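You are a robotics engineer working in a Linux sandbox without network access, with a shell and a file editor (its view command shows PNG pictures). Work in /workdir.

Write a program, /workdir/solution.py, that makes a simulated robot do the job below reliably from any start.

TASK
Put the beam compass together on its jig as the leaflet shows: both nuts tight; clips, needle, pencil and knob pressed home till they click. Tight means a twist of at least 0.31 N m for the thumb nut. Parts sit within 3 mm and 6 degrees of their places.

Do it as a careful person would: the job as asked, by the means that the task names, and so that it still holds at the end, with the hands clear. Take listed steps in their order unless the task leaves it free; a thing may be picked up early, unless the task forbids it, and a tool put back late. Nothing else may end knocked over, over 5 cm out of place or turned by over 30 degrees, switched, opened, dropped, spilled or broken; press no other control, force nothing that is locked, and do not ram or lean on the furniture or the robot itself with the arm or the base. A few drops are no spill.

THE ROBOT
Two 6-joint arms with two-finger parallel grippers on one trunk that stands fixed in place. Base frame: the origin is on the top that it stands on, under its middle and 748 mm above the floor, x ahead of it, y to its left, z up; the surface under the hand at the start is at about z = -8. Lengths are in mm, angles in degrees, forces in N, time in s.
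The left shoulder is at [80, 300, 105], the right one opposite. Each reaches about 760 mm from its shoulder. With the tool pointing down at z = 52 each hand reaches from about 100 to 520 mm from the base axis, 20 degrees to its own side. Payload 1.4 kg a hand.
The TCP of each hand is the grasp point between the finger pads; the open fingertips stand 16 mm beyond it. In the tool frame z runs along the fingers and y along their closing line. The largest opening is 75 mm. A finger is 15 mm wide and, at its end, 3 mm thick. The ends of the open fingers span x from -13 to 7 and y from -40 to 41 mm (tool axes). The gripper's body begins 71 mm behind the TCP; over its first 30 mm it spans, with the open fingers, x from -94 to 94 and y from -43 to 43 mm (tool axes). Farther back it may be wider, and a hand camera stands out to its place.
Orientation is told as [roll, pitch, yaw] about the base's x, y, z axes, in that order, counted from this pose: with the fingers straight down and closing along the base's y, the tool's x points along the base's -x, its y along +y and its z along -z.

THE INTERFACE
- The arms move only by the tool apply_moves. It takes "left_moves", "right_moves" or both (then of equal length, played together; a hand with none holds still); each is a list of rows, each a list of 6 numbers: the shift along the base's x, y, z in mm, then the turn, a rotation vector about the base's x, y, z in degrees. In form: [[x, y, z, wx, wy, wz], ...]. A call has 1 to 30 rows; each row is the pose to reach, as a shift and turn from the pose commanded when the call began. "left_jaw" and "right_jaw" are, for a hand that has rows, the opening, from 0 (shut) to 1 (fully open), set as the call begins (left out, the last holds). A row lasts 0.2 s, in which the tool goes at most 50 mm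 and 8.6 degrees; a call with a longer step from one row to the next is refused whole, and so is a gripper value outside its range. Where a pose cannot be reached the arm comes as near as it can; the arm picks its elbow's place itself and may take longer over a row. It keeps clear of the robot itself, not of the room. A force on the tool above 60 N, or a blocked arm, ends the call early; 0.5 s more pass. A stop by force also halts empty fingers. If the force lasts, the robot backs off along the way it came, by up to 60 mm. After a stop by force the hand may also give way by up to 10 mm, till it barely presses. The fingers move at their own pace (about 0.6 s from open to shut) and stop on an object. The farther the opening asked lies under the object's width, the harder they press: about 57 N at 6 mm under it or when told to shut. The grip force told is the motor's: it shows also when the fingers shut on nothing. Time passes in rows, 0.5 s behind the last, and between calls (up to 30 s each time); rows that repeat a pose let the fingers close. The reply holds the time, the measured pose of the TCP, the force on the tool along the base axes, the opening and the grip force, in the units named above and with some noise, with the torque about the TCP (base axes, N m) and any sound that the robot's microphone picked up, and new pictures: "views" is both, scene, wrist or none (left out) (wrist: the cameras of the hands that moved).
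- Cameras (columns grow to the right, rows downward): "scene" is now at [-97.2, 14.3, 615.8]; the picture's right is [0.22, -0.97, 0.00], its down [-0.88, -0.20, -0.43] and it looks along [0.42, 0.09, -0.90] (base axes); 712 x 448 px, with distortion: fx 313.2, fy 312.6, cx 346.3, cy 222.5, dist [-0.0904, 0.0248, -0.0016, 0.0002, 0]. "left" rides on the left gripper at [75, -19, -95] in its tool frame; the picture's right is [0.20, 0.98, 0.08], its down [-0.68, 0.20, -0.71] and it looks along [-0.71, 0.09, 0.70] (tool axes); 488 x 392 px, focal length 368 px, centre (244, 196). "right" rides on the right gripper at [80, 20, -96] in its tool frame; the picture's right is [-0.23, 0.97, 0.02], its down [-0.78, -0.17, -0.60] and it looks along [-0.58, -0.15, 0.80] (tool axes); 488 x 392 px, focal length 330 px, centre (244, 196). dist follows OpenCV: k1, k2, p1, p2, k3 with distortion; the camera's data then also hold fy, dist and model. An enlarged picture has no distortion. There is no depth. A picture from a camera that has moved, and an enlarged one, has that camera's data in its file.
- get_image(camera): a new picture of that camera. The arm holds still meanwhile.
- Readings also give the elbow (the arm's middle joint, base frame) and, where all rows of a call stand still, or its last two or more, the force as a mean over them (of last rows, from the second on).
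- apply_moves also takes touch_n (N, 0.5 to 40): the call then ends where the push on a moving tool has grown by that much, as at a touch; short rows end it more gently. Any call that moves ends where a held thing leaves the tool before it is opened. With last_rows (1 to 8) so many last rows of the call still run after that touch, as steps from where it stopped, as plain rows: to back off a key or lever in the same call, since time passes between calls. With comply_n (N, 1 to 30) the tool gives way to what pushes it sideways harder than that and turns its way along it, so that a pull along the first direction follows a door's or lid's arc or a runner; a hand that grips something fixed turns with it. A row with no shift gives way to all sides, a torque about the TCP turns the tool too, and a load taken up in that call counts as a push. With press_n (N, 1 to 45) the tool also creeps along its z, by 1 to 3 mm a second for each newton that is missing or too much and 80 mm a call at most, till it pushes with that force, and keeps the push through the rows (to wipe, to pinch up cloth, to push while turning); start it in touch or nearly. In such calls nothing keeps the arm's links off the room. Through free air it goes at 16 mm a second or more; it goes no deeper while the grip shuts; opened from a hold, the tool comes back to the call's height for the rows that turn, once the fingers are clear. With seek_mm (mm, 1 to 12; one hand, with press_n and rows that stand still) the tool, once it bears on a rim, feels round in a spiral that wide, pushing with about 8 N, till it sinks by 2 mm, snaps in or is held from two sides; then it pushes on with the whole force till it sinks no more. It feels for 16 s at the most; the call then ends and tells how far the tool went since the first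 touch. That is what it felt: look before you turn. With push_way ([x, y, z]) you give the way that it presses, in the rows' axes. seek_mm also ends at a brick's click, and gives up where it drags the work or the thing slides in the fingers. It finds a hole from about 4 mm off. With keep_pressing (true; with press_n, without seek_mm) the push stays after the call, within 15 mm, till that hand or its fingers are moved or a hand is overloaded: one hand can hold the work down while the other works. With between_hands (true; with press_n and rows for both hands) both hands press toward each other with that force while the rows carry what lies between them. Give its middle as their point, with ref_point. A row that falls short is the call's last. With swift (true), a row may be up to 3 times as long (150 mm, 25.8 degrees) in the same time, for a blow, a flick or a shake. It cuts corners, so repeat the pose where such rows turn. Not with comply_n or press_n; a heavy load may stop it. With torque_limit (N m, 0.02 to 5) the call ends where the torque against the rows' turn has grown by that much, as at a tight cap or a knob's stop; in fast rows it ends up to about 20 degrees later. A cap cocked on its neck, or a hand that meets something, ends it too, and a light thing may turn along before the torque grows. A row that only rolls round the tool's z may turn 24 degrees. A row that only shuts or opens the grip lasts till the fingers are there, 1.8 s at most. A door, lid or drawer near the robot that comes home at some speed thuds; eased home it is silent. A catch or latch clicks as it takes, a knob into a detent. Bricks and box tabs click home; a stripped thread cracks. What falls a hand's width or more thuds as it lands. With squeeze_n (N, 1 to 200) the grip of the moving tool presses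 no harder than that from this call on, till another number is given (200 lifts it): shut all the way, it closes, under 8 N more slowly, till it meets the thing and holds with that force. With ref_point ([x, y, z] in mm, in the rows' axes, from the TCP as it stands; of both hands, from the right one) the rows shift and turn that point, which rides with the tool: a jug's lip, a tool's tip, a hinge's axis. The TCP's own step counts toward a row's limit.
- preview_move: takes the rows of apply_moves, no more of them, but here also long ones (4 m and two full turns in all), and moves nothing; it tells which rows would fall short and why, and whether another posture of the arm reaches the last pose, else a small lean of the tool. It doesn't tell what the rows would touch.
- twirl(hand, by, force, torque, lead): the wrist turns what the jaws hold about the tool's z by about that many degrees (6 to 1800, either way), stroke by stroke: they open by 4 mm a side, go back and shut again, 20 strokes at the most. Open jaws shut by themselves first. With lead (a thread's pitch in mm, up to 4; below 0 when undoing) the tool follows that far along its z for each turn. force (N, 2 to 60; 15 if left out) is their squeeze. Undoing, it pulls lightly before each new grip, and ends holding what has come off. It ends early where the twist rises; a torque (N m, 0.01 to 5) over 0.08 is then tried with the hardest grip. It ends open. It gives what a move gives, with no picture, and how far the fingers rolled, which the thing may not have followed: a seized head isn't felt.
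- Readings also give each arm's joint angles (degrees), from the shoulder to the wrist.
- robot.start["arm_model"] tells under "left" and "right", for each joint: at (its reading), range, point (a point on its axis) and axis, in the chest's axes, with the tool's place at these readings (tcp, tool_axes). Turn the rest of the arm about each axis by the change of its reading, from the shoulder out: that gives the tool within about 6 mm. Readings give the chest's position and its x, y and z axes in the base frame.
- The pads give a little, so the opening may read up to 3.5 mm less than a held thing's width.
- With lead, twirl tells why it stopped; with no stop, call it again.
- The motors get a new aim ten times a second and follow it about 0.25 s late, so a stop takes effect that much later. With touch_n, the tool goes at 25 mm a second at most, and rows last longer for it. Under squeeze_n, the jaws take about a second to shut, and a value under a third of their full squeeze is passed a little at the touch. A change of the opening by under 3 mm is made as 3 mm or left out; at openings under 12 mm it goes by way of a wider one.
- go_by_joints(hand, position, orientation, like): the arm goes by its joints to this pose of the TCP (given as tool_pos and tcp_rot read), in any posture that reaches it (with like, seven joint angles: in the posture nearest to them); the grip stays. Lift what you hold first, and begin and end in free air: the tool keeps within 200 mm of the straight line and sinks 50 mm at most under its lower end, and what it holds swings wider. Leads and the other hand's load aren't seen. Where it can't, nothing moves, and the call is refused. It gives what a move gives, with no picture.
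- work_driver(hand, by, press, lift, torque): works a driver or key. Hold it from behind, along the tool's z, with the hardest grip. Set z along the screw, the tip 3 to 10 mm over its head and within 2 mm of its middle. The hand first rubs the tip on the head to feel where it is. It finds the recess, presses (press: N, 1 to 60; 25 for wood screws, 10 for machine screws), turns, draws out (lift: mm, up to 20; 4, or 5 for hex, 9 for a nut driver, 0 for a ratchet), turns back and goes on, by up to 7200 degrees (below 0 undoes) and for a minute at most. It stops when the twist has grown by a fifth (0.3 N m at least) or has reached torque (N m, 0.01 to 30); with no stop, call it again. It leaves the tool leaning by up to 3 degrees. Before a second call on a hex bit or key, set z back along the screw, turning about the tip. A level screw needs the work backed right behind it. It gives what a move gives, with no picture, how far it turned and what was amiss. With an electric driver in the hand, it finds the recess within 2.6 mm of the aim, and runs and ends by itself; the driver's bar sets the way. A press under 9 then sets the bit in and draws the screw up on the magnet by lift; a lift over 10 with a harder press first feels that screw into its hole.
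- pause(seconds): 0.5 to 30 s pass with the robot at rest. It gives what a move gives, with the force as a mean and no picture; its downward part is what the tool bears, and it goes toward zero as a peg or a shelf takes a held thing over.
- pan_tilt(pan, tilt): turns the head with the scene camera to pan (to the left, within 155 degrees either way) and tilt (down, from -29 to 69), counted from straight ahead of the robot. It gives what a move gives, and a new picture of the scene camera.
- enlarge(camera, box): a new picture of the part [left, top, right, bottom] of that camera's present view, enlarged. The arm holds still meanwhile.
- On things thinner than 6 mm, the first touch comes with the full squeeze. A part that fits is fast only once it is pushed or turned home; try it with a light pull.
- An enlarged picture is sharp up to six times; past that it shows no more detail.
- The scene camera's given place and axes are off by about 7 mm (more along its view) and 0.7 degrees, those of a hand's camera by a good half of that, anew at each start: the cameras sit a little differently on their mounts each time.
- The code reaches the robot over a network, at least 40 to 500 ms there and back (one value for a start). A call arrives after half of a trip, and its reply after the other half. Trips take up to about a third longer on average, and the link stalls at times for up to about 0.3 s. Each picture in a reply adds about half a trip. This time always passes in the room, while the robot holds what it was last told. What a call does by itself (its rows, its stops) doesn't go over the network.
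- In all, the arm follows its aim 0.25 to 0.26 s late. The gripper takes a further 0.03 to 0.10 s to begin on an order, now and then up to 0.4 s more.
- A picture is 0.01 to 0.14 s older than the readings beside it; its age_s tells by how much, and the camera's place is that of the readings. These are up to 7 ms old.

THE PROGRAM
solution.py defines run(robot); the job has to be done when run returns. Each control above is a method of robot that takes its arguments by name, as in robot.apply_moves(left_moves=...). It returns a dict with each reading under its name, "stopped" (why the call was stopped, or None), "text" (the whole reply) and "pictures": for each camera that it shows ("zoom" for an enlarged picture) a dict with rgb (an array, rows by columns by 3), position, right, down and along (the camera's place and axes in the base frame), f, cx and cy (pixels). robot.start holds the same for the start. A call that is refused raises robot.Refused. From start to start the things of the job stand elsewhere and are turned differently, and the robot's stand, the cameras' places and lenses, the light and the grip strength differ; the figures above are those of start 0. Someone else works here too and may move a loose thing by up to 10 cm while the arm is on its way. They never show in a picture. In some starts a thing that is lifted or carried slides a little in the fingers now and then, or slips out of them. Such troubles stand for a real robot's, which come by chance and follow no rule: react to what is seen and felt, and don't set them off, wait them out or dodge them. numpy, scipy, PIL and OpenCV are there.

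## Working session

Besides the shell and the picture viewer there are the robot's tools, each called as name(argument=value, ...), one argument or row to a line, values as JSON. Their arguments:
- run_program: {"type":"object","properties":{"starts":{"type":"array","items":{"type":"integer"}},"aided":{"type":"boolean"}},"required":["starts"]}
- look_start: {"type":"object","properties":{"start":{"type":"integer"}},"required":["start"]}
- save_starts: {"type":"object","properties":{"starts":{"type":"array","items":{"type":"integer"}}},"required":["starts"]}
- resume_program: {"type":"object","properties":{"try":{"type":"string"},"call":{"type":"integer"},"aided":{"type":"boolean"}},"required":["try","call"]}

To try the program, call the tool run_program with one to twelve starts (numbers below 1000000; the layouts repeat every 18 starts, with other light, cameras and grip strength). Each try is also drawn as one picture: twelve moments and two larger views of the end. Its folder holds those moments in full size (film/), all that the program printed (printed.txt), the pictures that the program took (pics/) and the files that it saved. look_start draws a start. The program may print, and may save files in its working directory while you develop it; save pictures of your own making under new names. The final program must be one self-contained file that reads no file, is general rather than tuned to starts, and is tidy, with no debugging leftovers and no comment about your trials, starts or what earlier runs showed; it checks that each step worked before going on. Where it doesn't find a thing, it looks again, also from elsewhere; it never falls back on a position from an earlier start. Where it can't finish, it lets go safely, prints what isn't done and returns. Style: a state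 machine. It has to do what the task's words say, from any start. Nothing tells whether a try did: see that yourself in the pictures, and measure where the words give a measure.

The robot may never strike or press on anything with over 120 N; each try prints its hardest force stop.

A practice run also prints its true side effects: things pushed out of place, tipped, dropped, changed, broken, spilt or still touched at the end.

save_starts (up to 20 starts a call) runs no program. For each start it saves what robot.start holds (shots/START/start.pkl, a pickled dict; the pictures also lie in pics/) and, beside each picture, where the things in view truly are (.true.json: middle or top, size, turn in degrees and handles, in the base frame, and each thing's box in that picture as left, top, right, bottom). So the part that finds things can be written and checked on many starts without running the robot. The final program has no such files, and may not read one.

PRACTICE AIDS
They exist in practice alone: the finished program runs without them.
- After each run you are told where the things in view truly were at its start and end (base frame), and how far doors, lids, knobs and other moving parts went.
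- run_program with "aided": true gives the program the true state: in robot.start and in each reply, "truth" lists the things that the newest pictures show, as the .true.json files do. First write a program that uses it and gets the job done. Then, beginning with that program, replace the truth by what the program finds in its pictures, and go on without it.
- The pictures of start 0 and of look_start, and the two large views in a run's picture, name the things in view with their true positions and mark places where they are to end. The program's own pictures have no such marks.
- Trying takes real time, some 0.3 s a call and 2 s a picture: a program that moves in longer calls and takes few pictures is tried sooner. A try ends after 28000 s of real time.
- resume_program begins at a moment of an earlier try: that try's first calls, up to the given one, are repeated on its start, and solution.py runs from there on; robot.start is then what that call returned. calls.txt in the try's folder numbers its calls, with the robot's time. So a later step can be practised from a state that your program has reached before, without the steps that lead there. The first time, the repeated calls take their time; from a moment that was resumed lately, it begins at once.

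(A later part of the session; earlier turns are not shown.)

run_program(
  starts=[189,194,182,183,184,186,188,191,193,196],
  aided=true,
)

```text
start 189: the program ran to its end; ended at 2290 s after 1374 calls; force stops 0; side effects: beam bar is still touched; picture: runs/049_start189/film.png
truly, at the start (base frame, mm): needle head middle [479.0, 407.0, 21.0], turned -134.0 degrees; pencil head middle [511.0, 609.0, 30.0], turned 129.0 degrees; compass beam middle [313.0, 2.0, 19.0], turned 169.0 degrees; pressure pad middle [409.0, 629.0, 16.0], turned -103.0 degrees; pressure pad middle [393.0, 559.0, 16.0], turned -103.0 degrees; thumb nut middle [325.0, 631.0, 11.0], turned 23.0 degrees; end clip middle [323.0, 38.0, 10.0], turned 132.0 degrees; thumb nut middle [335.0, 520.0, 2.0], turned -40.0 degrees; end clip middle [396.0, 47.0, 10.0], turned 36.0 degrees; compass needle middle [236.0, 115.0, 58.0], turned -154.0 degrees; holder pencil middle [213.0, 65.0, 63.0], turned 43.0 degrees; wooden knob middle [412.0, 205.0, 7.0], turned -157.0 degrees; white t-shirt middle [294.0, -238.0, 34.0], its own corners (two of the hem, then the upper outer ends) [[307.0, -178.0, 1.0], [298.0, -240.0, 1.0], [194.0, -257.0, 1.0], [380.0, -207.0, 1.0]], the middle of its top edge [272.0, -326.0, 3.0], 19% lying open; laundry tray middle [289.0, -236.0, 25.0], turned -102.0 degrees; head board middle [407.0, 592.0, 4.0], turned -103.0 degrees; compass jig middle [344.0, 324.0, 37.0], turned -102.0 degrees
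truly, at the end (base frame, mm): needle head middle [360.0, 393.0, 74.0], turned -102.0 degrees; pencil head middle [331.0, 255.0, 74.0], turned -102.0 degrees; compass beam middle [358.0, 321.0, 76.0], turned -102.0 degrees; pressure pad middle [343.0, 252.0, 87.0], turned -103.0 degrees; pressure pad middle [372.0, 390.0, 87.0], turned -103.0 degrees; thumb nut middle [343.0, 252.0, 98.0], turned -18.0 degrees; thumb nut middle [372.0, 390.0, 98.0], turned -156.0 degrees; wooden knob middle [412.0, 205.0, 7.0], turned -157.0 degrees; compass jig middle [344.0, 324.0, 37.0], turned -102.0 degrees; head board middle [407.0, 592.0, 4.0], turned -103.0 degrees; compass leaflet middle [642.0, 241.0, 128.0], turned -97.0 degrees; beam board middle [322.0, 47.0, 26.0], turned -101.0 degrees; laundry tray middle [289.0, -236.0, 25.0], turned -102.0 degrees
APPROACH: the nut 2 is not where it was
APPROACH: the nut 2 is not where it was
PRESS: the right arm did not get there: stopped in row 3 (right hand): the arm was blocked; the commanded pose is now the measured one
PRESS: the right arm did not get there: stopped in row 3 (right hand): the arm was blocked; the commanded pose is now the measured one
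PRESS: the right arm did not get there: stopped in row 3 (right hand): the arm was blocked; the commanded pose is now the measured one
PRESS: the right arm did not get there: stopped in row 3 (right hand): the arm was blocked; the commanded pose is now the measured one
PRESS: the right arm did not get there: stopped in row 3 (right hand): the arm was blocked; the commanded pose is now the measured one
PRESS: the right arm did not get there: stopped in row 3 (right hand): the arm was blocked; the commanded pose is now the measured one
PRESS: the right arm did not get there: stopped in row 3 (right hand): the arm was blocked; the commanded pose is now the measured one
crashed

start 194: the program ran to its end; ended at 2300 s after 1220 calls; force stops 0; side effects: none; picture: runs/049_start194/film.png
truly, at the start (base frame, mm): needle head middle [344.0, 161.0, 22.0], turned 137.0 degrees; pencil head middle [356.0, 350.0, 31.0], turned 72.0 degrees; compass beam middle [264.0, -263.0, 20.0], turned 1.0 degrees; pressure pad middle [258.0, 320.0, 17.0], turned -77.0 degrees; pressure pad middle [276.0, 242.0, 17.0], turned -77.0 degrees; thumb nut middle [161.0, 281.0, 12.0], turned 173.0 degrees; end clip middle [142.0, -195.0, 12.0], turned 1.0 degrees; thumb nut middle [239.0, 213.0, 12.0], turned -113.0 degrees; end clip middle [319.0, -163.0, 12.0], turned 136.0 degrees; compass needle middle [150.0, -209.0, 58.0], turned 111.0 degrees; holder pencil middle [153.0, -177.0, 63.0], turned 50.0 degrees; wooden knob middle [134.0, -110.0, 8.0], turned -24.0 degrees; head board middle [273.0, 282.0, 5.0], turned -77.0 degrees; beam board middle [263.0, -219.0, 27.0], turned -89.0 degrees; white t-shirt middle [294.0, -536.0, 35.0], its own corners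 (two of the hem, then the upper outer ends) [[294.0, -474.0, 2.0], [298.0, -537.0, 2.0], [199.0, -574.0, 1.0], [372.0, -488.0, 2.0]], the middle of its top edge [289.0, -627.0, 4.0], 19% lying open; laundry tray middle [288.0, -535.0, 23.0], turned -91.0 degrees
truly, at the end (base frame, mm): needle head middle [236.0, 95.0, 74.0], turned -91.0 degrees; pencil head middle [235.0, -44.0, 74.0], turned -91.0 degrees; compass beam middle [248.0, 25.0, 77.0], turned 90.0 degrees; pressure pad middle [248.0, 95.0, 88.0], turned -93.0 degrees; pressure pad middle [247.0, -45.0, 88.0], turned -93.0 degrees; thumb nut middle [247.0, -44.0, 98.0], turned 32.0 degrees; end clip middle [197.0, -210.0, 12.0], turned -47.0 degrees; thumb nut middle [248.0, 95.0, 98.0], turned -82.0 degrees; end clip middle [247.0, -79.0, 80.0], turned 89.0 degrees; holder pencil middle [213.0, -201.0, 63.0], turned 52.0 degrees; wooden knob middle [134.0, -110.0, 8.0], turned -24.0 degrees; compass jig middle [234.0, 26.0, 38.0], turned -91.0 degrees; beam board middle [323.0, -243.0, 27.0], turned -89.0 degrees; head board middle [273.0, 282.0, 5.0], turned -77.0 degrees; flag middle [336.0, 556.0, 15.0], its own corners [[307.0, 480.0, 1.0], [278.0, 577.0, -3.0], [283.0, 642.0, -3.0], [432.0, 521.0, -2.0]], 36% lying open; compass leaflet middle [560.0, -2.0, 129.0], turned -92.0 degrees
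truly, parts that move: light switch rocker turns from -7 (shut) to 7 (open) degrees: 7 at the start, 7 to 7 on the way, 7 at the end
APPROACH: the needle is not where it was
APPROACH: the clip 2 is not where it was
APPROACH: the clip 2 is not where it was
APPROACH: the clip 2 is not where it was
LOCATE: the clip 2 was not found
APPROACH: the clip 2 is not where it was
APPROACH: the clip 2 is not where it was
APPROACH: the clip 2 is not where it was
crashed

start 182: the program ran to its end; ended at 1998 s after 1229 calls; force stops 0; side effects: none; picture: runs/049_start182/film.png
truly, at the start (base frame, mm): needle head middle [406.0, 161.0, 26.0], turned 63.0 degrees; pencil head middle [336.0, 346.0, 35.0], turned -176.0 degrees; compass beam middle [323.0, -289.0, 24.0], turned 4.0 degrees; pressure pad middle [241.0, 317.0, 19.0], turned -87.0 degrees; pressure pad middle [245.0, 242.0, 19.0], turned -87.0 degrees; thumb nut middle [188.0, 335.0, 14.0], turned 152.0 degrees; end clip middle [394.0, -75.0, 6.0], turned 95.0 degrees; thumb nut middle [290.0, 226.0, 14.0], turned -145.0 degrees; end clip middle [366.0, -201.0, 15.0], turned 179.0 degrees; compass needle middle [200.0, -203.0, 65.0], turned -86.0 degrees; holder pencil middle [204.0, -253.0, 70.0], turned -86.0 degrees; wooden knob middle [174.0, -154.0, 10.0], turned 115.0 degrees; beam board middle [320.0, -242.0, 31.0], turned -86.0 degrees; head board middle [249.0, 280.0, 7.0], turned -87.0 degrees; white t-shirt middle [356.0, -543.0, 37.0], its own corners (two of the hem, then the upper outer ends) [[353.0, -481.0, 4.0], [360.0, -544.0, 4.0], [264.0, -586.0, 4.0], [432.0, -491.0, 4.0]], the middle of its top edge [356.0, -634.0, 6.0], 19% lying open; flag middle [342.0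, 549.0, 17.0], its own corners [[316.0, 472.0, 4.0], [282.0, 567.0, 0.0], [284.0, 633.0, 0.0], [439.0, 520.0, 1.0]], 36% lying open
truly, at the end (base frame, mm): needle head middle [280.0, 86.0, 82.0], turned -87.0 degrees; pencil head middle [287.0, -63.0, 82.0], turned -87.0 degrees; compass beam middle [297.0, 12.0, 84.0], turned 93.0 degrees; pressure pad middle [293.0, 88.0, 96.0], turned -88.0 degrees; thumb nut middle [300.0, -62.0, 107.0], turned 66.0 degrees; end clip middle [292.0, 123.0, 88.0], turned 92.0 degrees; thumb nut middle [293.0, 87.0, 107.0], turned 38.0 degrees; end clip middle [302.0, -99.0, 88.0], turned -88.0 degrees; compass needle middle [263.0, 85.0, 78.0], turned -169.0 degrees; holder pencil middle [270.0, -63.0, 83.0], turned -2.0 degrees; wooden knob middle [263.0, 85.0, 135.0], turned 179.0 degrees; white t-shirt middle [356.0, -543.0, 37.0], its own corners (two of the hem, then the upper outer ends) [[353.0, -481.0, 4.0], [360.0, -544.0, 4.0], [264.0, -586.0, 4.0], [432.0, -491.0, 4.0]], the middle of its top edge [356.0, -634.0, 6.0], 19% lying open; beam board middle [322.0, -242.0, 31.0], turned -86.0 degrees; head board middle [249.0, 280.0, 7.0], turned -87.0 degrees; laundry tray middle [350.0, -542.0, 25.0], turned -88.0 degrees; flag middle [342.0, 549.0, 17.0], its own corners [[316.0, 472.0, 4.0], [282.0, 567.0, 0.0], [284.0, 633.0, 0.0], [439.0, 520.0, 1.0]], 36% lying open
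PRESS: the clip 1 did not click
The compass is assembled.

start 183: the program ran to its end; ended at 1909 s after 1359 calls; force stops 0; side effects: none; picture: runs/049_start183/film.png
truly, at the start (base frame, mm): needle head middle [461.0, 83.0, 19.0], turned -40.0 degrees; pencil head middle [439.0, 293.0, 29.0], turned 129.0 degrees; compass beam middle [322.0, -168.0, 2.0], turned -9.0 degrees; pressure pad middle [367.0, 302.0, 14.0], turned -95.0 degrees; pressure pad middle [360.0, 227.0, 14.0], turned -95.0 degrees; thumb nut middle [312.0, 348.0, 7.0], turned -162.0 degrees; end clip middle [393.0, -231.0, 8.0], turned -157.0 degrees; thumb nut middle [427.0, 235.0, 9.0], turned 1.0 degrees; end clip middle [198.0, -269.0, -1.0], turned 166.0 degrees; compass needle middle [246.0, -219.0, 57.0], turned 10.0 degrees; holder pencil middle [251.0, -267.0, 62.0], turned -83.0 degrees; wooden knob middle [427.0, -120.0, 4.0], turned -23.0 degrees; head board middle [369.0, 264.0, 1.0], turned -95.0 degrees; beam board middle [364.0, -250.0, 24.0], turned -83.0 degrees; flag middle [479.0, 524.0, 11.0], its own corners [[442.0, 452.0, -3.0], [423.0, 552.0, -7.0], [436.0, 616.0, -7.0], [570.0, 480.0, -6.0]], 36% lying open; white t-shirt middle [321.0, -557.0, 31.0], its own corners (two of the hem, then the upper outer ends) [[328.0, -495.0, -2.0], [325.0, -558.0, -2.0], [223.0, -585.0, -3.0], [404.0, -518.0, -3.0]], the middle of its top edge [307.0, -646.0, 0.0], 19% lying open
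truly, at the end (base frame, mm): needle head middle [327.0, 88.0, 73.0], turned -90.0 degrees; pencil head middle [327.0, -57.0, 73.0], turned -90.0 degrees; compass beam middle [340.0, 16.0, 76.0], turned -90.0 degrees; pressure pad middle [340.0, 88.0, 87.0], turned -92.0 degrees; thumb nut middle [340.0, -57.0, 98.0], turned 31.0 degrees; end clip middle [340.0, 124.0, 80.0], turned 90.0 degrees; thumb nut middle [340.0, 88.0, 98.0], turned 167.0 degrees; end clip middle [340.0, -92.0, 80.0], turned -90.0 degrees; compass needle middle [311.0, 88.0, 70.0], turned 37.0 degrees; holder pencil middle [311.0, -57.0, 74.0], turned -154.0 degrees; wooden knob middle [311.0, 88.0, 125.0], turned 54.0 degrees; beam board middle [362.0, -253.0, 24.0], turned -82.0 degrees; white t-shirt middle [321.0, -557.0, 31.0], its own corners (two of the hem, then the upper outer ends) [[328.0, -495.0, -2.0], [325.0, -558.0, -2.0], [223.0, -585.0, -3.0], [404.0, -518.0, -3.0]], the middle of its top edge [307.0, -646.0, 0.0], 19% lying open; head board middle [369.0, 264.0, 1.0], turned -95.0 degrees; laundry tray middle [315.0, -555.0, 18.0], turned -97.0 degrees; flag middle [479.0, 524.0, 11.0], its own corners [[442.0, 452.0, -3.0], [423.0, 552.0, -7.0], [436.0, 616.0, -7.0], [570.0, 480.0, -6.0]], 36% lying open
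PRESS: the clip 1 did not click
CARRY: the clip 1 is not where it should be
SET_DOWN: the right hand does not get into place
SET_DOWN: the right hand does not get into place
SET_DOWN: the right hand does not get into place
The compass is assembled.

start 184: the program ran to its end; ended at 1737 s after 1236 calls; force stops 0; side effects: none; picture: runs/049_start184/film.png
truly, at the start (base frame, mm): needle head middle [384.0, 251.0, 28.0], turned -109.0 degrees; pencil head middle [376.0, 367.0, 21.0], turned 38.0 degrees; compass beam middle [397.0, -273.0, 16.0], turned -175.0 degrees; pressure pad middle [326.0, 314.0, 13.0], turned -97.0 degrees; pressure pad middle [317.0, 239.0, 13.0], turned -97.0 degrees; thumb nut middle [232.0, 307.0, 8.0], turned -66.0 degrees; end clip middle [403.0, -214.0, 8.0], turned -130.0 degrees; thumb nut middle [267.0, 236.0, 8.0], turned 115.0 degrees; end clip middle [418.0, -116.0, -1.0], turned 45.0 degrees; compass needle middle [277.0, -192.0, 56.0], turned -85.0 degrees; holder pencil middle [281.0, -239.0, 61.0], turned -85.0 degrees; wooden knob middle [456.0, -91.0, 3.0], turned 17.0 degrees; head board middle [327.0, 276.0, 1.0], turned -97.0 degrees; beam board middle [394.0, -227.0, 24.0], turned -85.0 degrees; white t-shirt middle [433.0, -517.0, 31.0], its own corners (two of the hem, then the upper outer ends) [[426.0, -456.0, -2.0], [437.0, -518.0, -2.0], [344.0, -567.0, -3.0], [505.0, -460.0, -3.0]], the middle of its top edge [440.0, -608.0, -1.0], 19% lying open; laundry tray middle [427.0, -517.0, 19.0], turned -84.0 degrees
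truly, at the end (base frame, mm): needle head middle [300.0, 105.0, 73.0], turned -84.0 degrees; pencil head middle [316.0, -38.0, 73.0], turned -84.0 degrees; compass beam middle [321.0, 35.0, 75.0], turned -84.0 degrees; pressure pad middle [312.0, 107.0, 86.0], turned -85.0 degrees; thumb nut middle [312.0, 107.0, 97.0], turned 50.0 degrees; end clip middle [333.0, -72.0, 79.0], turned -84.0 degrees; thumb nut middle [329.0, -37.0, 97.0], turned -136.0 degrees; end clip middle [309.0, 142.0, 79.0], turned 97.0 degrees; compass needle middle [284.0, 104.0, 69.0], turned -41.0 degrees; holder pencil middle [300.0, -40.0, 74.0], turned -98.0 degrees; wooden knob middle [284.0, 104.0, 124.0], turned 58.0 degrees; head board middle [327.0, 276.0, 1.0], turned -97.0 degrees; white t-shirt middle [433.0, -517.0, 31.0], its own corners (two of the hem, then the upper outer ends) [[426.0, -456.0, -2.0], [437.0, -518.0, -2.0], [344.0, -567.0, -3.0], [505.0, -460.0, -3.0]], the middle of its top edge [440.0, -608.0, -1.0], 19% lying open; beam board middle [393.0, -227.0, 24.0], turned -85.0 degrees; flag middle [343.0, 572.0, 11.0], its own corners [[323.0, 493.0, -3.0], [282.0, 586.0, -7.0], [280.0, 651.0, -7.0], [442.0, 549.0, -6.0]], 36% lying open; laundry tray middle [427.0, -517.0, 19.0], turned -84.0 degrees
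The compass is assembled.

start 186: the program ran to its end; ended at 2126 s after 1231 calls; force stops 0; side effects: none; picture: runs/049_start186/film.png
truly, at the start (base frame, mm): needle head middle [438.0, 146.0, 22.0], turned -17.0 degrees; pencil head middle [527.0, 339.0, 22.0], turned 24.0 degrees; compass beam middle [293.0, -270.0, 19.0], turned -1.0 degrees; pressure pad middle [366.0, 350.0, 15.0], turned 66.0 degrees; pressure pad middle [357.0, 277.0, 15.0], turned -100.0 degrees; thumb nut middle [292.0, 382.0, 10.0], turned -119.0 degrees; end clip middle [306.0, -166.0, 10.0], turned 81.0 degrees; thumb nut middle [274.0, 271.0, 10.0], turned 43.0 degrees; end clip middle [380.0, -89.0, 0.0], turned -93.0 degrees; compass needle middle [171.0, -169.0, 63.0], turned -91.0 degrees; holder pencil middle [170.0, -221.0, 68.0], turned -91.0 degrees; wooden knob middle [366.0, -235.0, 15.0], turned 37.0 degrees; head board middle [370.0, 316.0, 2.0], turned -100.0 degrees; beam board middle [294.0, -219.0, 27.0], turned -91.0 degrees; white t-shirt middle [255.0, -507.0, 32.0], its own corners (two of the hem, then the upper outer ends) [[266.0, -446.0, -2.0], [259.0, -509.0, -2.0], [156.0, -529.0, -2.0], [341.0, -474.0, -2.0]], the middle of its top edge [235.0, -596.0, 0.0], 19% lying open; compass jig middle [293.0, 56.0, 39.0], turned -101.0 degrees
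truly, at the end (base frame, mm): needle head middle [309.0, 134.0, 80.0], turned -101.0 degrees; pencil head middle [280.0, -21.0, 80.0], turned -101.0 degrees; compass beam middle [309.0, 54.0, 83.0], turned 79.0 degrees; pressure pad middle [323.0, 132.0, 96.0], turned 78.0 degrees; thumb nut middle [293.0, -24.0, 107.0], turned -111.0 degrees; end clip middle [330.0, 170.0, 88.0], turned 80.0 degrees; thumb nut middle [322.0, 131.0, 107.0], turned 36.0 degrees; end clip middle [287.0, -61.0, 88.0], turned -101.0 degrees; compass needle middle [292.0, 137.0, 76.0], turned -24.0 degrees; holder pencil middle [263.0, -18.0, 81.0], turned -15.0 degrees; wooden knob middle [291.0, 137.0, 136.0], turned -22.0 degrees; white t-shirt middle [255.0, -507.0, 32.0], its own corners (two of the hem, then the upper outer ends) [[266.0, -446.0, -2.0], [259.0, -509.0, -2.0], [156.0, -529.0, -2.0], [341.0, -474.0, -2.0]], the middle of its top edge [235.0, -596.0, 0.0], 19% lying open; head board middle [370.0, 316.0, 2.0], turned -100.0 degrees; laundry tray middle [250.0, -505.0, 21.0], turned -101.0 degrees; beam board middle [294.0, -218.0, 27.0], turned -92.0 degrees; flag middle [486.0, 560.0, 11.0], its own corners [[444.0, 491.0, -2.0], [432.0, 592.0, -6.0], [449.0, 655.0, -6.0], [574.0, 510.0, -5.0]], 36% lying open
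APPROACH: the pad 2 is not where it was
SET_DOWN: the left arm did not get there: out of reach
The compass is assembled.

start 188: the program ran to its end; ended at 2813 s after 1569 calls; force stops 0; side effects: none; picture: runs/049_start188/film.png
truly, at the start (base frame, mm): needle head middle [390.0, 140.0, 25.0], turned -4.0 degrees; pencil head middle [376.0, 296.0, 34.0], turned 99.0 degrees; compass beam middle [401.0, -313.0, 22.0], turned -164.0 degrees; pressure pad middle [267.0, 327.0, 17.0], turned -82.0 degrees; pressure pad middle [278.0, 255.0, 17.0], turned -82.0 degrees; thumb nut middle [194.0, 339.0, 12.0], turned -81.0 degrees; end clip middle [444.0, -269.0, 13.0], turned 77.0 degrees; thumb nut middle [180.0, 118.0, 4.0], turned 36.0 degrees; end clip middle [235.0, -138.0, 4.0], turned 166.0 degrees; compass needle middle [254.0, -254.0, 66.0], turned -74.0 degrees; holder pencil middle [269.0, -304.0, 71.0], turned -74.0 degrees; wooden knob middle [414.0, -64.0, 8.0], turned 3.0 degrees; beam board middle [386.0, -265.0, 30.0], turned -74.0 degrees; head board middle [278.0, 292.0, 5.0], turned -82.0 degrees; white t-shirt middle [461.0, -513.0, 35.0], its own corners (two of the hem, then the upper outer ends) [[450.0, -452.0, 1.0], [465.0, -513.0, 1.0], [376.0, -568.0, 1.0], [529.0, -451.0, 1.0]], the middle of its top edge [474.0, -603.0, 3.0], 19% lying open; laundry tray middle [455.0, -513.0, 22.0], turned -80.0 degrees
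truly, at the end (base frame, mm): needle head middle [282.0, 105.0, 84.0], turned -80.0 degrees; pencil head middle [310.0, -50.0, 84.0], turned -80.0 degrees; compass beam middle [310.0, 30.0, 87.0], turned -79.0 degrees; pressure pad middle [295.0, 107.0, 99.0], turned -81.0 degrees; pressure pad middle [325.0, -47.0, 99.0], turned 100.0 degrees; thumb nut middle [296.0, 108.0, 111.0], turned -37.0 degrees; end clip middle [332.0, -85.0, 91.0], turned -78.0 degrees; thumb nut middle [324.0, -48.0, 111.0], turned 71.0 degrees; end clip middle [289.0, 146.0, 91.0], turned 99.0 degrees; compass needle middle [265.0, 102.0, 80.0], turned -42.0 degrees; holder pencil middle [293.0, -53.0, 85.0], turned -36.0 degrees; wooden knob middle [264.0, 102.0, 140.0], turned 165.0 degrees; head board middle [283.0, 290.0, 5.0], turned -82.0 degrees; beam board middle [386.0, -265.0, 30.0], turned -74.0 degrees; white t-shirt middle [461.0, -513.0, 35.0], its own corners (two of the hem, then the upper outer ends) [[450.0, -452.0, 1.0], [465.0, -513.0, 1.0], [376.0, -568.0, 1.0], [529.0, -451.0, 1.0]], the middle of its top edge [474.0, -603.0, 3.0], 19% lying open; flag middle [294.0, 567.0, 15.0], its own corners [[280.0, 487.0, 1.0], [232.0, 577.0, -3.0], [225.0, 642.0, -3.0], [394.0, 551.0, -2.0]], 36% lying open
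VERIFY: the clip 1 is not where it should be
APPROACH: the clip 2 is not where it was
APPROACH: the clip 2 is not where it was
APPROACH: the clip 2 is not where it was
The compass is assembled.

start 191: the program ran to its end; ended at 2489 s after 1475 calls; force stops 0; side effects: none; picture: runs/049_start191/film.png
truly, at the start (base frame, mm): needle head middle [405.0, 287.0, 37.0], turned -81.0 degrees; pencil head middle [362.0, 369.0, 37.0], turned -135.0 degrees; compass beam middle [292.0, -288.0, 26.0], turned 171.0 degrees; pressure pad middle [324.0, 338.0, 20.0], turned -88.0 degrees; pressure pad middle [326.0, 262.0, 20.0], turned -88.0 degrees; thumb nut middle [249.0, 319.0, 15.0], turned 144.0 degrees; end clip middle [365.0, -136.0, 7.0], turned -21.0 degrees; thumb nut middle [401.0, 106.0, 7.0], turned 110.0 degrees; end clip middle [171.0, -126.0, 10.0], turned 82.0 degrees; compass needle middle [184.0, -171.0, 70.0], turned -99.0 degrees; holder pencil middle [176.0, -223.0, 75.0], turned -99.0 degrees; wooden knob middle [314.0, -178.0, 22.0], turned 21.0 degrees; head board middle [331.0, 300.0, 8.0], turned -88.0 degrees; beam board middle [300.0, -238.0, 34.0], turned -99.0 degrees; flag middle [441.0, 538.0, 18.0], its own corners [[403.0, 467.0, 4.0], [386.0, 567.0, 0.0], [400.0, 631.0, 0.0], [532.0, 492.0, 1.0]], 36% lying open; white t-shirt middle [261.0, -539.0, 38.0], its own corners (two of the hem, then the upper outer ends) [[269.0, -478.0, 5.0], [265.0, -541.0, 5.0], [162.0, -565.0, 4.0], [345.0, -502.0, 4.0]], the middle of its top edge [245.0, -629.0, 7.0], 19% lying open
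truly, at the end (base frame, mm): needle head middle [296.0, 128.0, 88.0], turned -102.0 degrees; pencil head middle [264.0, -28.0, 88.0], turned -102.0 degrees; compass beam middle [294.0, 47.0, 90.0], turned -101.0 degrees; pressure pad middle [310.0, 125.0, 103.0], turned -102.0 degrees; thumb nut middle [278.0, -31.0, 115.0], turned 5.0 degrees; end clip middle [271.0, -69.0, 95.0], turned -101.0 degrees; thumb nut middle [309.0, 125.0, 115.0], turned 84.0 degrees; end clip middle [317.0, 164.0, 95.0], turned -101.0 degrees; compass needle middle [278.0, 131.0, 84.0], turned -168.0 degrees; holder pencil middle [247.0, -24.0, 89.0], turned -151.0 degrees; wooden knob middle [278.0, 131.0, 144.0], turned 80.0 degrees; head board middle [330.0, 297.0, 8.0], turned -89.0 degrees; white t-shirt middle [261.0, -539.0, 38.0], its own corners (two of the hem, then the upper outer ends) [[269.0, -478.0, 5.0], [265.0, -541.0, 5.0], [162.0, -565.0, 4.0], [345.0, -502.0, 4.0]], the middle of its top edge [245.0, -629.0, 7.0], 19% lying open; beam board middle [287.0, -210.0, 34.0], turned -100.0 degrees; laundry tray middle [255.0, -537.0, 26.0], turned -98.0 degrees; flag middle [441.0, 538.0, 18.0], its own corners [[403.0, 467.0, 4.0], [386.0, 567.0, 0.0], [400.0, 631.0, 0.0], [532.0, 492.0, 1.0]], 36% lying open
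truly, parts that move: light switch rocker turns from -7 (shut) to 7 (open) degrees: 7 at the start, 7 to 7 on the way, 7 at the end
TAKE: the right hand does not get into place
APPROACH: the clip 2 is not where it was
TAKE: the right hand does not get into place
The compass is assembled.

start 193: the program ran to its end; ended at 1980 s after 1313 calls; force stops 0; side effects: none; picture: runs/049_start193/film.png
truly, at the start (base frame, mm): needle head middle [272.0, 295.0, 20.0], turned -138.0 degrees; pencil head middle [448.0, 390.0, 29.0], turned 161.0 degrees; compass beam middle [299.0, -262.0, 18.0], turned 168.0 degrees; pressure pad middle [408.0, 360.0, 14.0], turned -94.0 degrees; pressure pad middle [403.0, 284.0, 14.0], turned -94.0 degrees; thumb nut middle [330.0, 409.0, 6.0], turned 160.0 degrees; end clip middle [276.0, -188.0, 9.0], turned -13.0 degrees; thumb nut middle [474.0, 159.0, 0.0], turned 108.0 degrees; end clip middle [415.0, -126.0, 0.0], turned -88.0 degrees; compass needle middle [204.0, -147.0, 59.0], turned 144.0 degrees; holder pencil middle [194.0, -196.0, 64.0], turned -102.0 degrees; wooden knob middle [181.0, -76.0, 4.0], turned -151.0 degrees; head board middle [411.0, 322.0, 2.0], turned -94.0 degrees; beam board middle [309.0, -215.0, 25.0], turned -102.0 degrees; white t-shirt middle [257.0, -486.0, 32.0], its own corners (two of the hem, then the upper outer ends) [[271.0, -426.0, -1.0], [260.0, -488.0, -1.0], [156.0, -503.0, -2.0], [344.0, -457.0, -2.0]], the middle of its top edge [233.0, -574.0, 0.0], 19% lying open; compass jig middle [332.0, 64.0, 37.0], turned -105.0 degrees
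truly, at the end (base frame, mm): needle head middle [352.0, 136.0, 75.0], turned -105.0 degrees; pencil head middle [315.0, -8.0, 76.0], turned -105.0 degrees; compass beam middle [347.0, 61.0, 78.0], turned -104.0 degrees; pressure pad middle [365.0, 133.0, 90.0], turned -106.0 degrees; thumb nut middle [365.0, 132.0, 101.0], turned 48.0 degrees; end clip middle [374.0, 168.0, 82.0], turned 76.0 degrees; thumb nut middle [328.0, -11.0, 101.0], turned 78.0 degrees; end clip middle [319.0, -46.0, 82.0], turned -105.0 degrees; compass needle middle [336.0, 140.0, 72.0], turned -162.0 degrees; holder pencil middle [299.0, -3.0, 77.0], turned -177.0 degrees; wooden knob middle [336.0, 140.0, 128.0], turned -140.0 degrees; white t-shirt middle [257.0, -486.0, 32.0], its own corners (two of the hem, then the upper outer ends) [[271.0, -426.0, -1.0], [260.0, -488.0, -1.0], [156.0, -503.0, -2.0], [344.0, -457.0, -2.0]], the middle of its top edge [233.0, -574.0, 0.0], 19% lying open; head board middle [411.0, 322.0, 2.0], turned -94.0 degrees; laundry tray middle [251.0, -484.0, 21.0], turned -103.0 degrees; beam board middle [309.0, -215.0, 25.0], turned -102.0 degrees
TAKE: the clip 1 is not where it should be
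SET_DOWN: the right arm did not get there: out of reach
PRESS: the right arm did not get there: stopped in row 3 (right hand): the arm was blocked; the commanded pose is now the measured one
The compass is assembled.

start 196: the program ran to its end; ended at 2144 s after 1195 calls; force stops 0; side effects: none; picture: runs/049_start196/film.png
truly, at the start (base frame, mm): needle head middle [179.0, 42.0, 28.0], turned 143.0 degrees; pencil head middle [354.0, 141.0, 28.0], turned 51.0 degrees; compass beam middle [402.0, -431.0, 16.0], turned -169.0 degrees; pressure pad middle [254.0, 155.0, 15.0], turned -78.0 degrees; pressure pad middle [270.0, 81.0, 15.0], turned -78.0 degrees; thumb nut middle [227.0, 204.0, -1.0], turned 51.0 degrees; end clip middle [455.0, -243.0, -1.0], turned 164.0 degrees; thumb nut middle [412.0, -20.0, -1.0], turned 62.0 degrees; end clip middle [450.0, -331.0, 8.0], turned 54.0 degrees; compass needle middle [274.0, -364.0, 56.0], turned -79.0 degrees; wooden knob middle [419.0, -389.0, 13.0], turned 86.0 degrees; beam board middle [393.0, -386.0, 24.0], turned -79.0 degrees; flag middle [328.0, 406.0, 11.0], its own corners [[311.0, 327.0, -3.0], [266.0, 418.0, -7.0], [262.0, 483.0, -7.0], [427.0, 387.0, -6.0]], 36% lying open; compass jig middle [308.0, -133.0, 35.0], turned -82.0 degrees; head board middle [268.0, 119.0, 2.0], turned -78.0 degrees; compass leaflet middle [611.0, -118.0, 125.0], turned -82.0 degrees
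truly, at the end (base frame, mm): needle head middle [300.0, -62.0, 73.0], turned -82.0 degrees; pencil head middle [320.0, -204.0, 73.0], turned -82.0 degrees; compass beam middle [323.0, -130.0, 75.0], turned -82.0 degrees; pressure pad middle [312.0, -59.0, 86.0], turned -83.0 degrees; thumb nut middle [312.0, -60.0, 97.0], turned -117.0 degrees; end clip middle [308.0, -24.0, 79.0], turned 98.0 degrees; thumb nut middle [333.0, -202.0, 97.0], turned -75.0 degrees; end clip middle [338.0, -237.0, 79.0], turned -82.0 degrees; compass needle middle [284.0, -64.0, 69.0], turned -144.0 degrees; holder pencil middle [304.0, -206.0, 74.0], turned -46.0 degrees; wooden knob middle [284.0, -64.0, 124.0], turned 174.0 degrees; flag middle [328.0, 406.0, 11.0], its own corners [[311.0, 327.0, -3.0], [266.0, 418.0, -7.0], [262.0, 483.0, -7.0], [427.0, 387.0, -6.0]], 36% lying open; beam board middle [393.0, -386.0, 24.0], turned -79.0 degrees; compass jig middle [308.0, -133.0, 35.0], turned -82.0 degrees; head board middle [268.0, 119.0, 2.0], turned -78.0 degrees
truly, parts that move: light switch rocker turns from -7 (shut) to 7 (open) degrees: 7 at the start, 7 to 7 on the way, 7 at the end
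The compass is assembled.
```

```bash
cd /workdir && ls && wc -l src/*.py && ls runs | tail -30
```

```text
__pycache__
bak
dev
exp
pics
runs
shots
solution.py
src
start0
tmp
tools
   144 src/a_geometry.py
   129 src/b_shapes.py
   222 src/c_parts.py
   265 src/d_vision.py
   235 src/e_belief.py
   347 src/f_eyes.py
   367 src/g_arms.py
   288 src/h_planner.py
   170 src/i_assembly.py
   351 src/j_hands.py
   418 src/k_job.py
  2936 total
042_start152
042_start153
042_start154
042_start156
042_start158
043_start156
044_start154
045_start149
046_start149
047_start162
047_start163
047_start167
047_start169
047_start171
047_start172
047_start174
047_start176
047_start177
047_start179
048_start171
049_start182
049_start183
049_start184
049_start186
049_start188
049_start189
049_start191
049_start193
049_start194
049_start196
```

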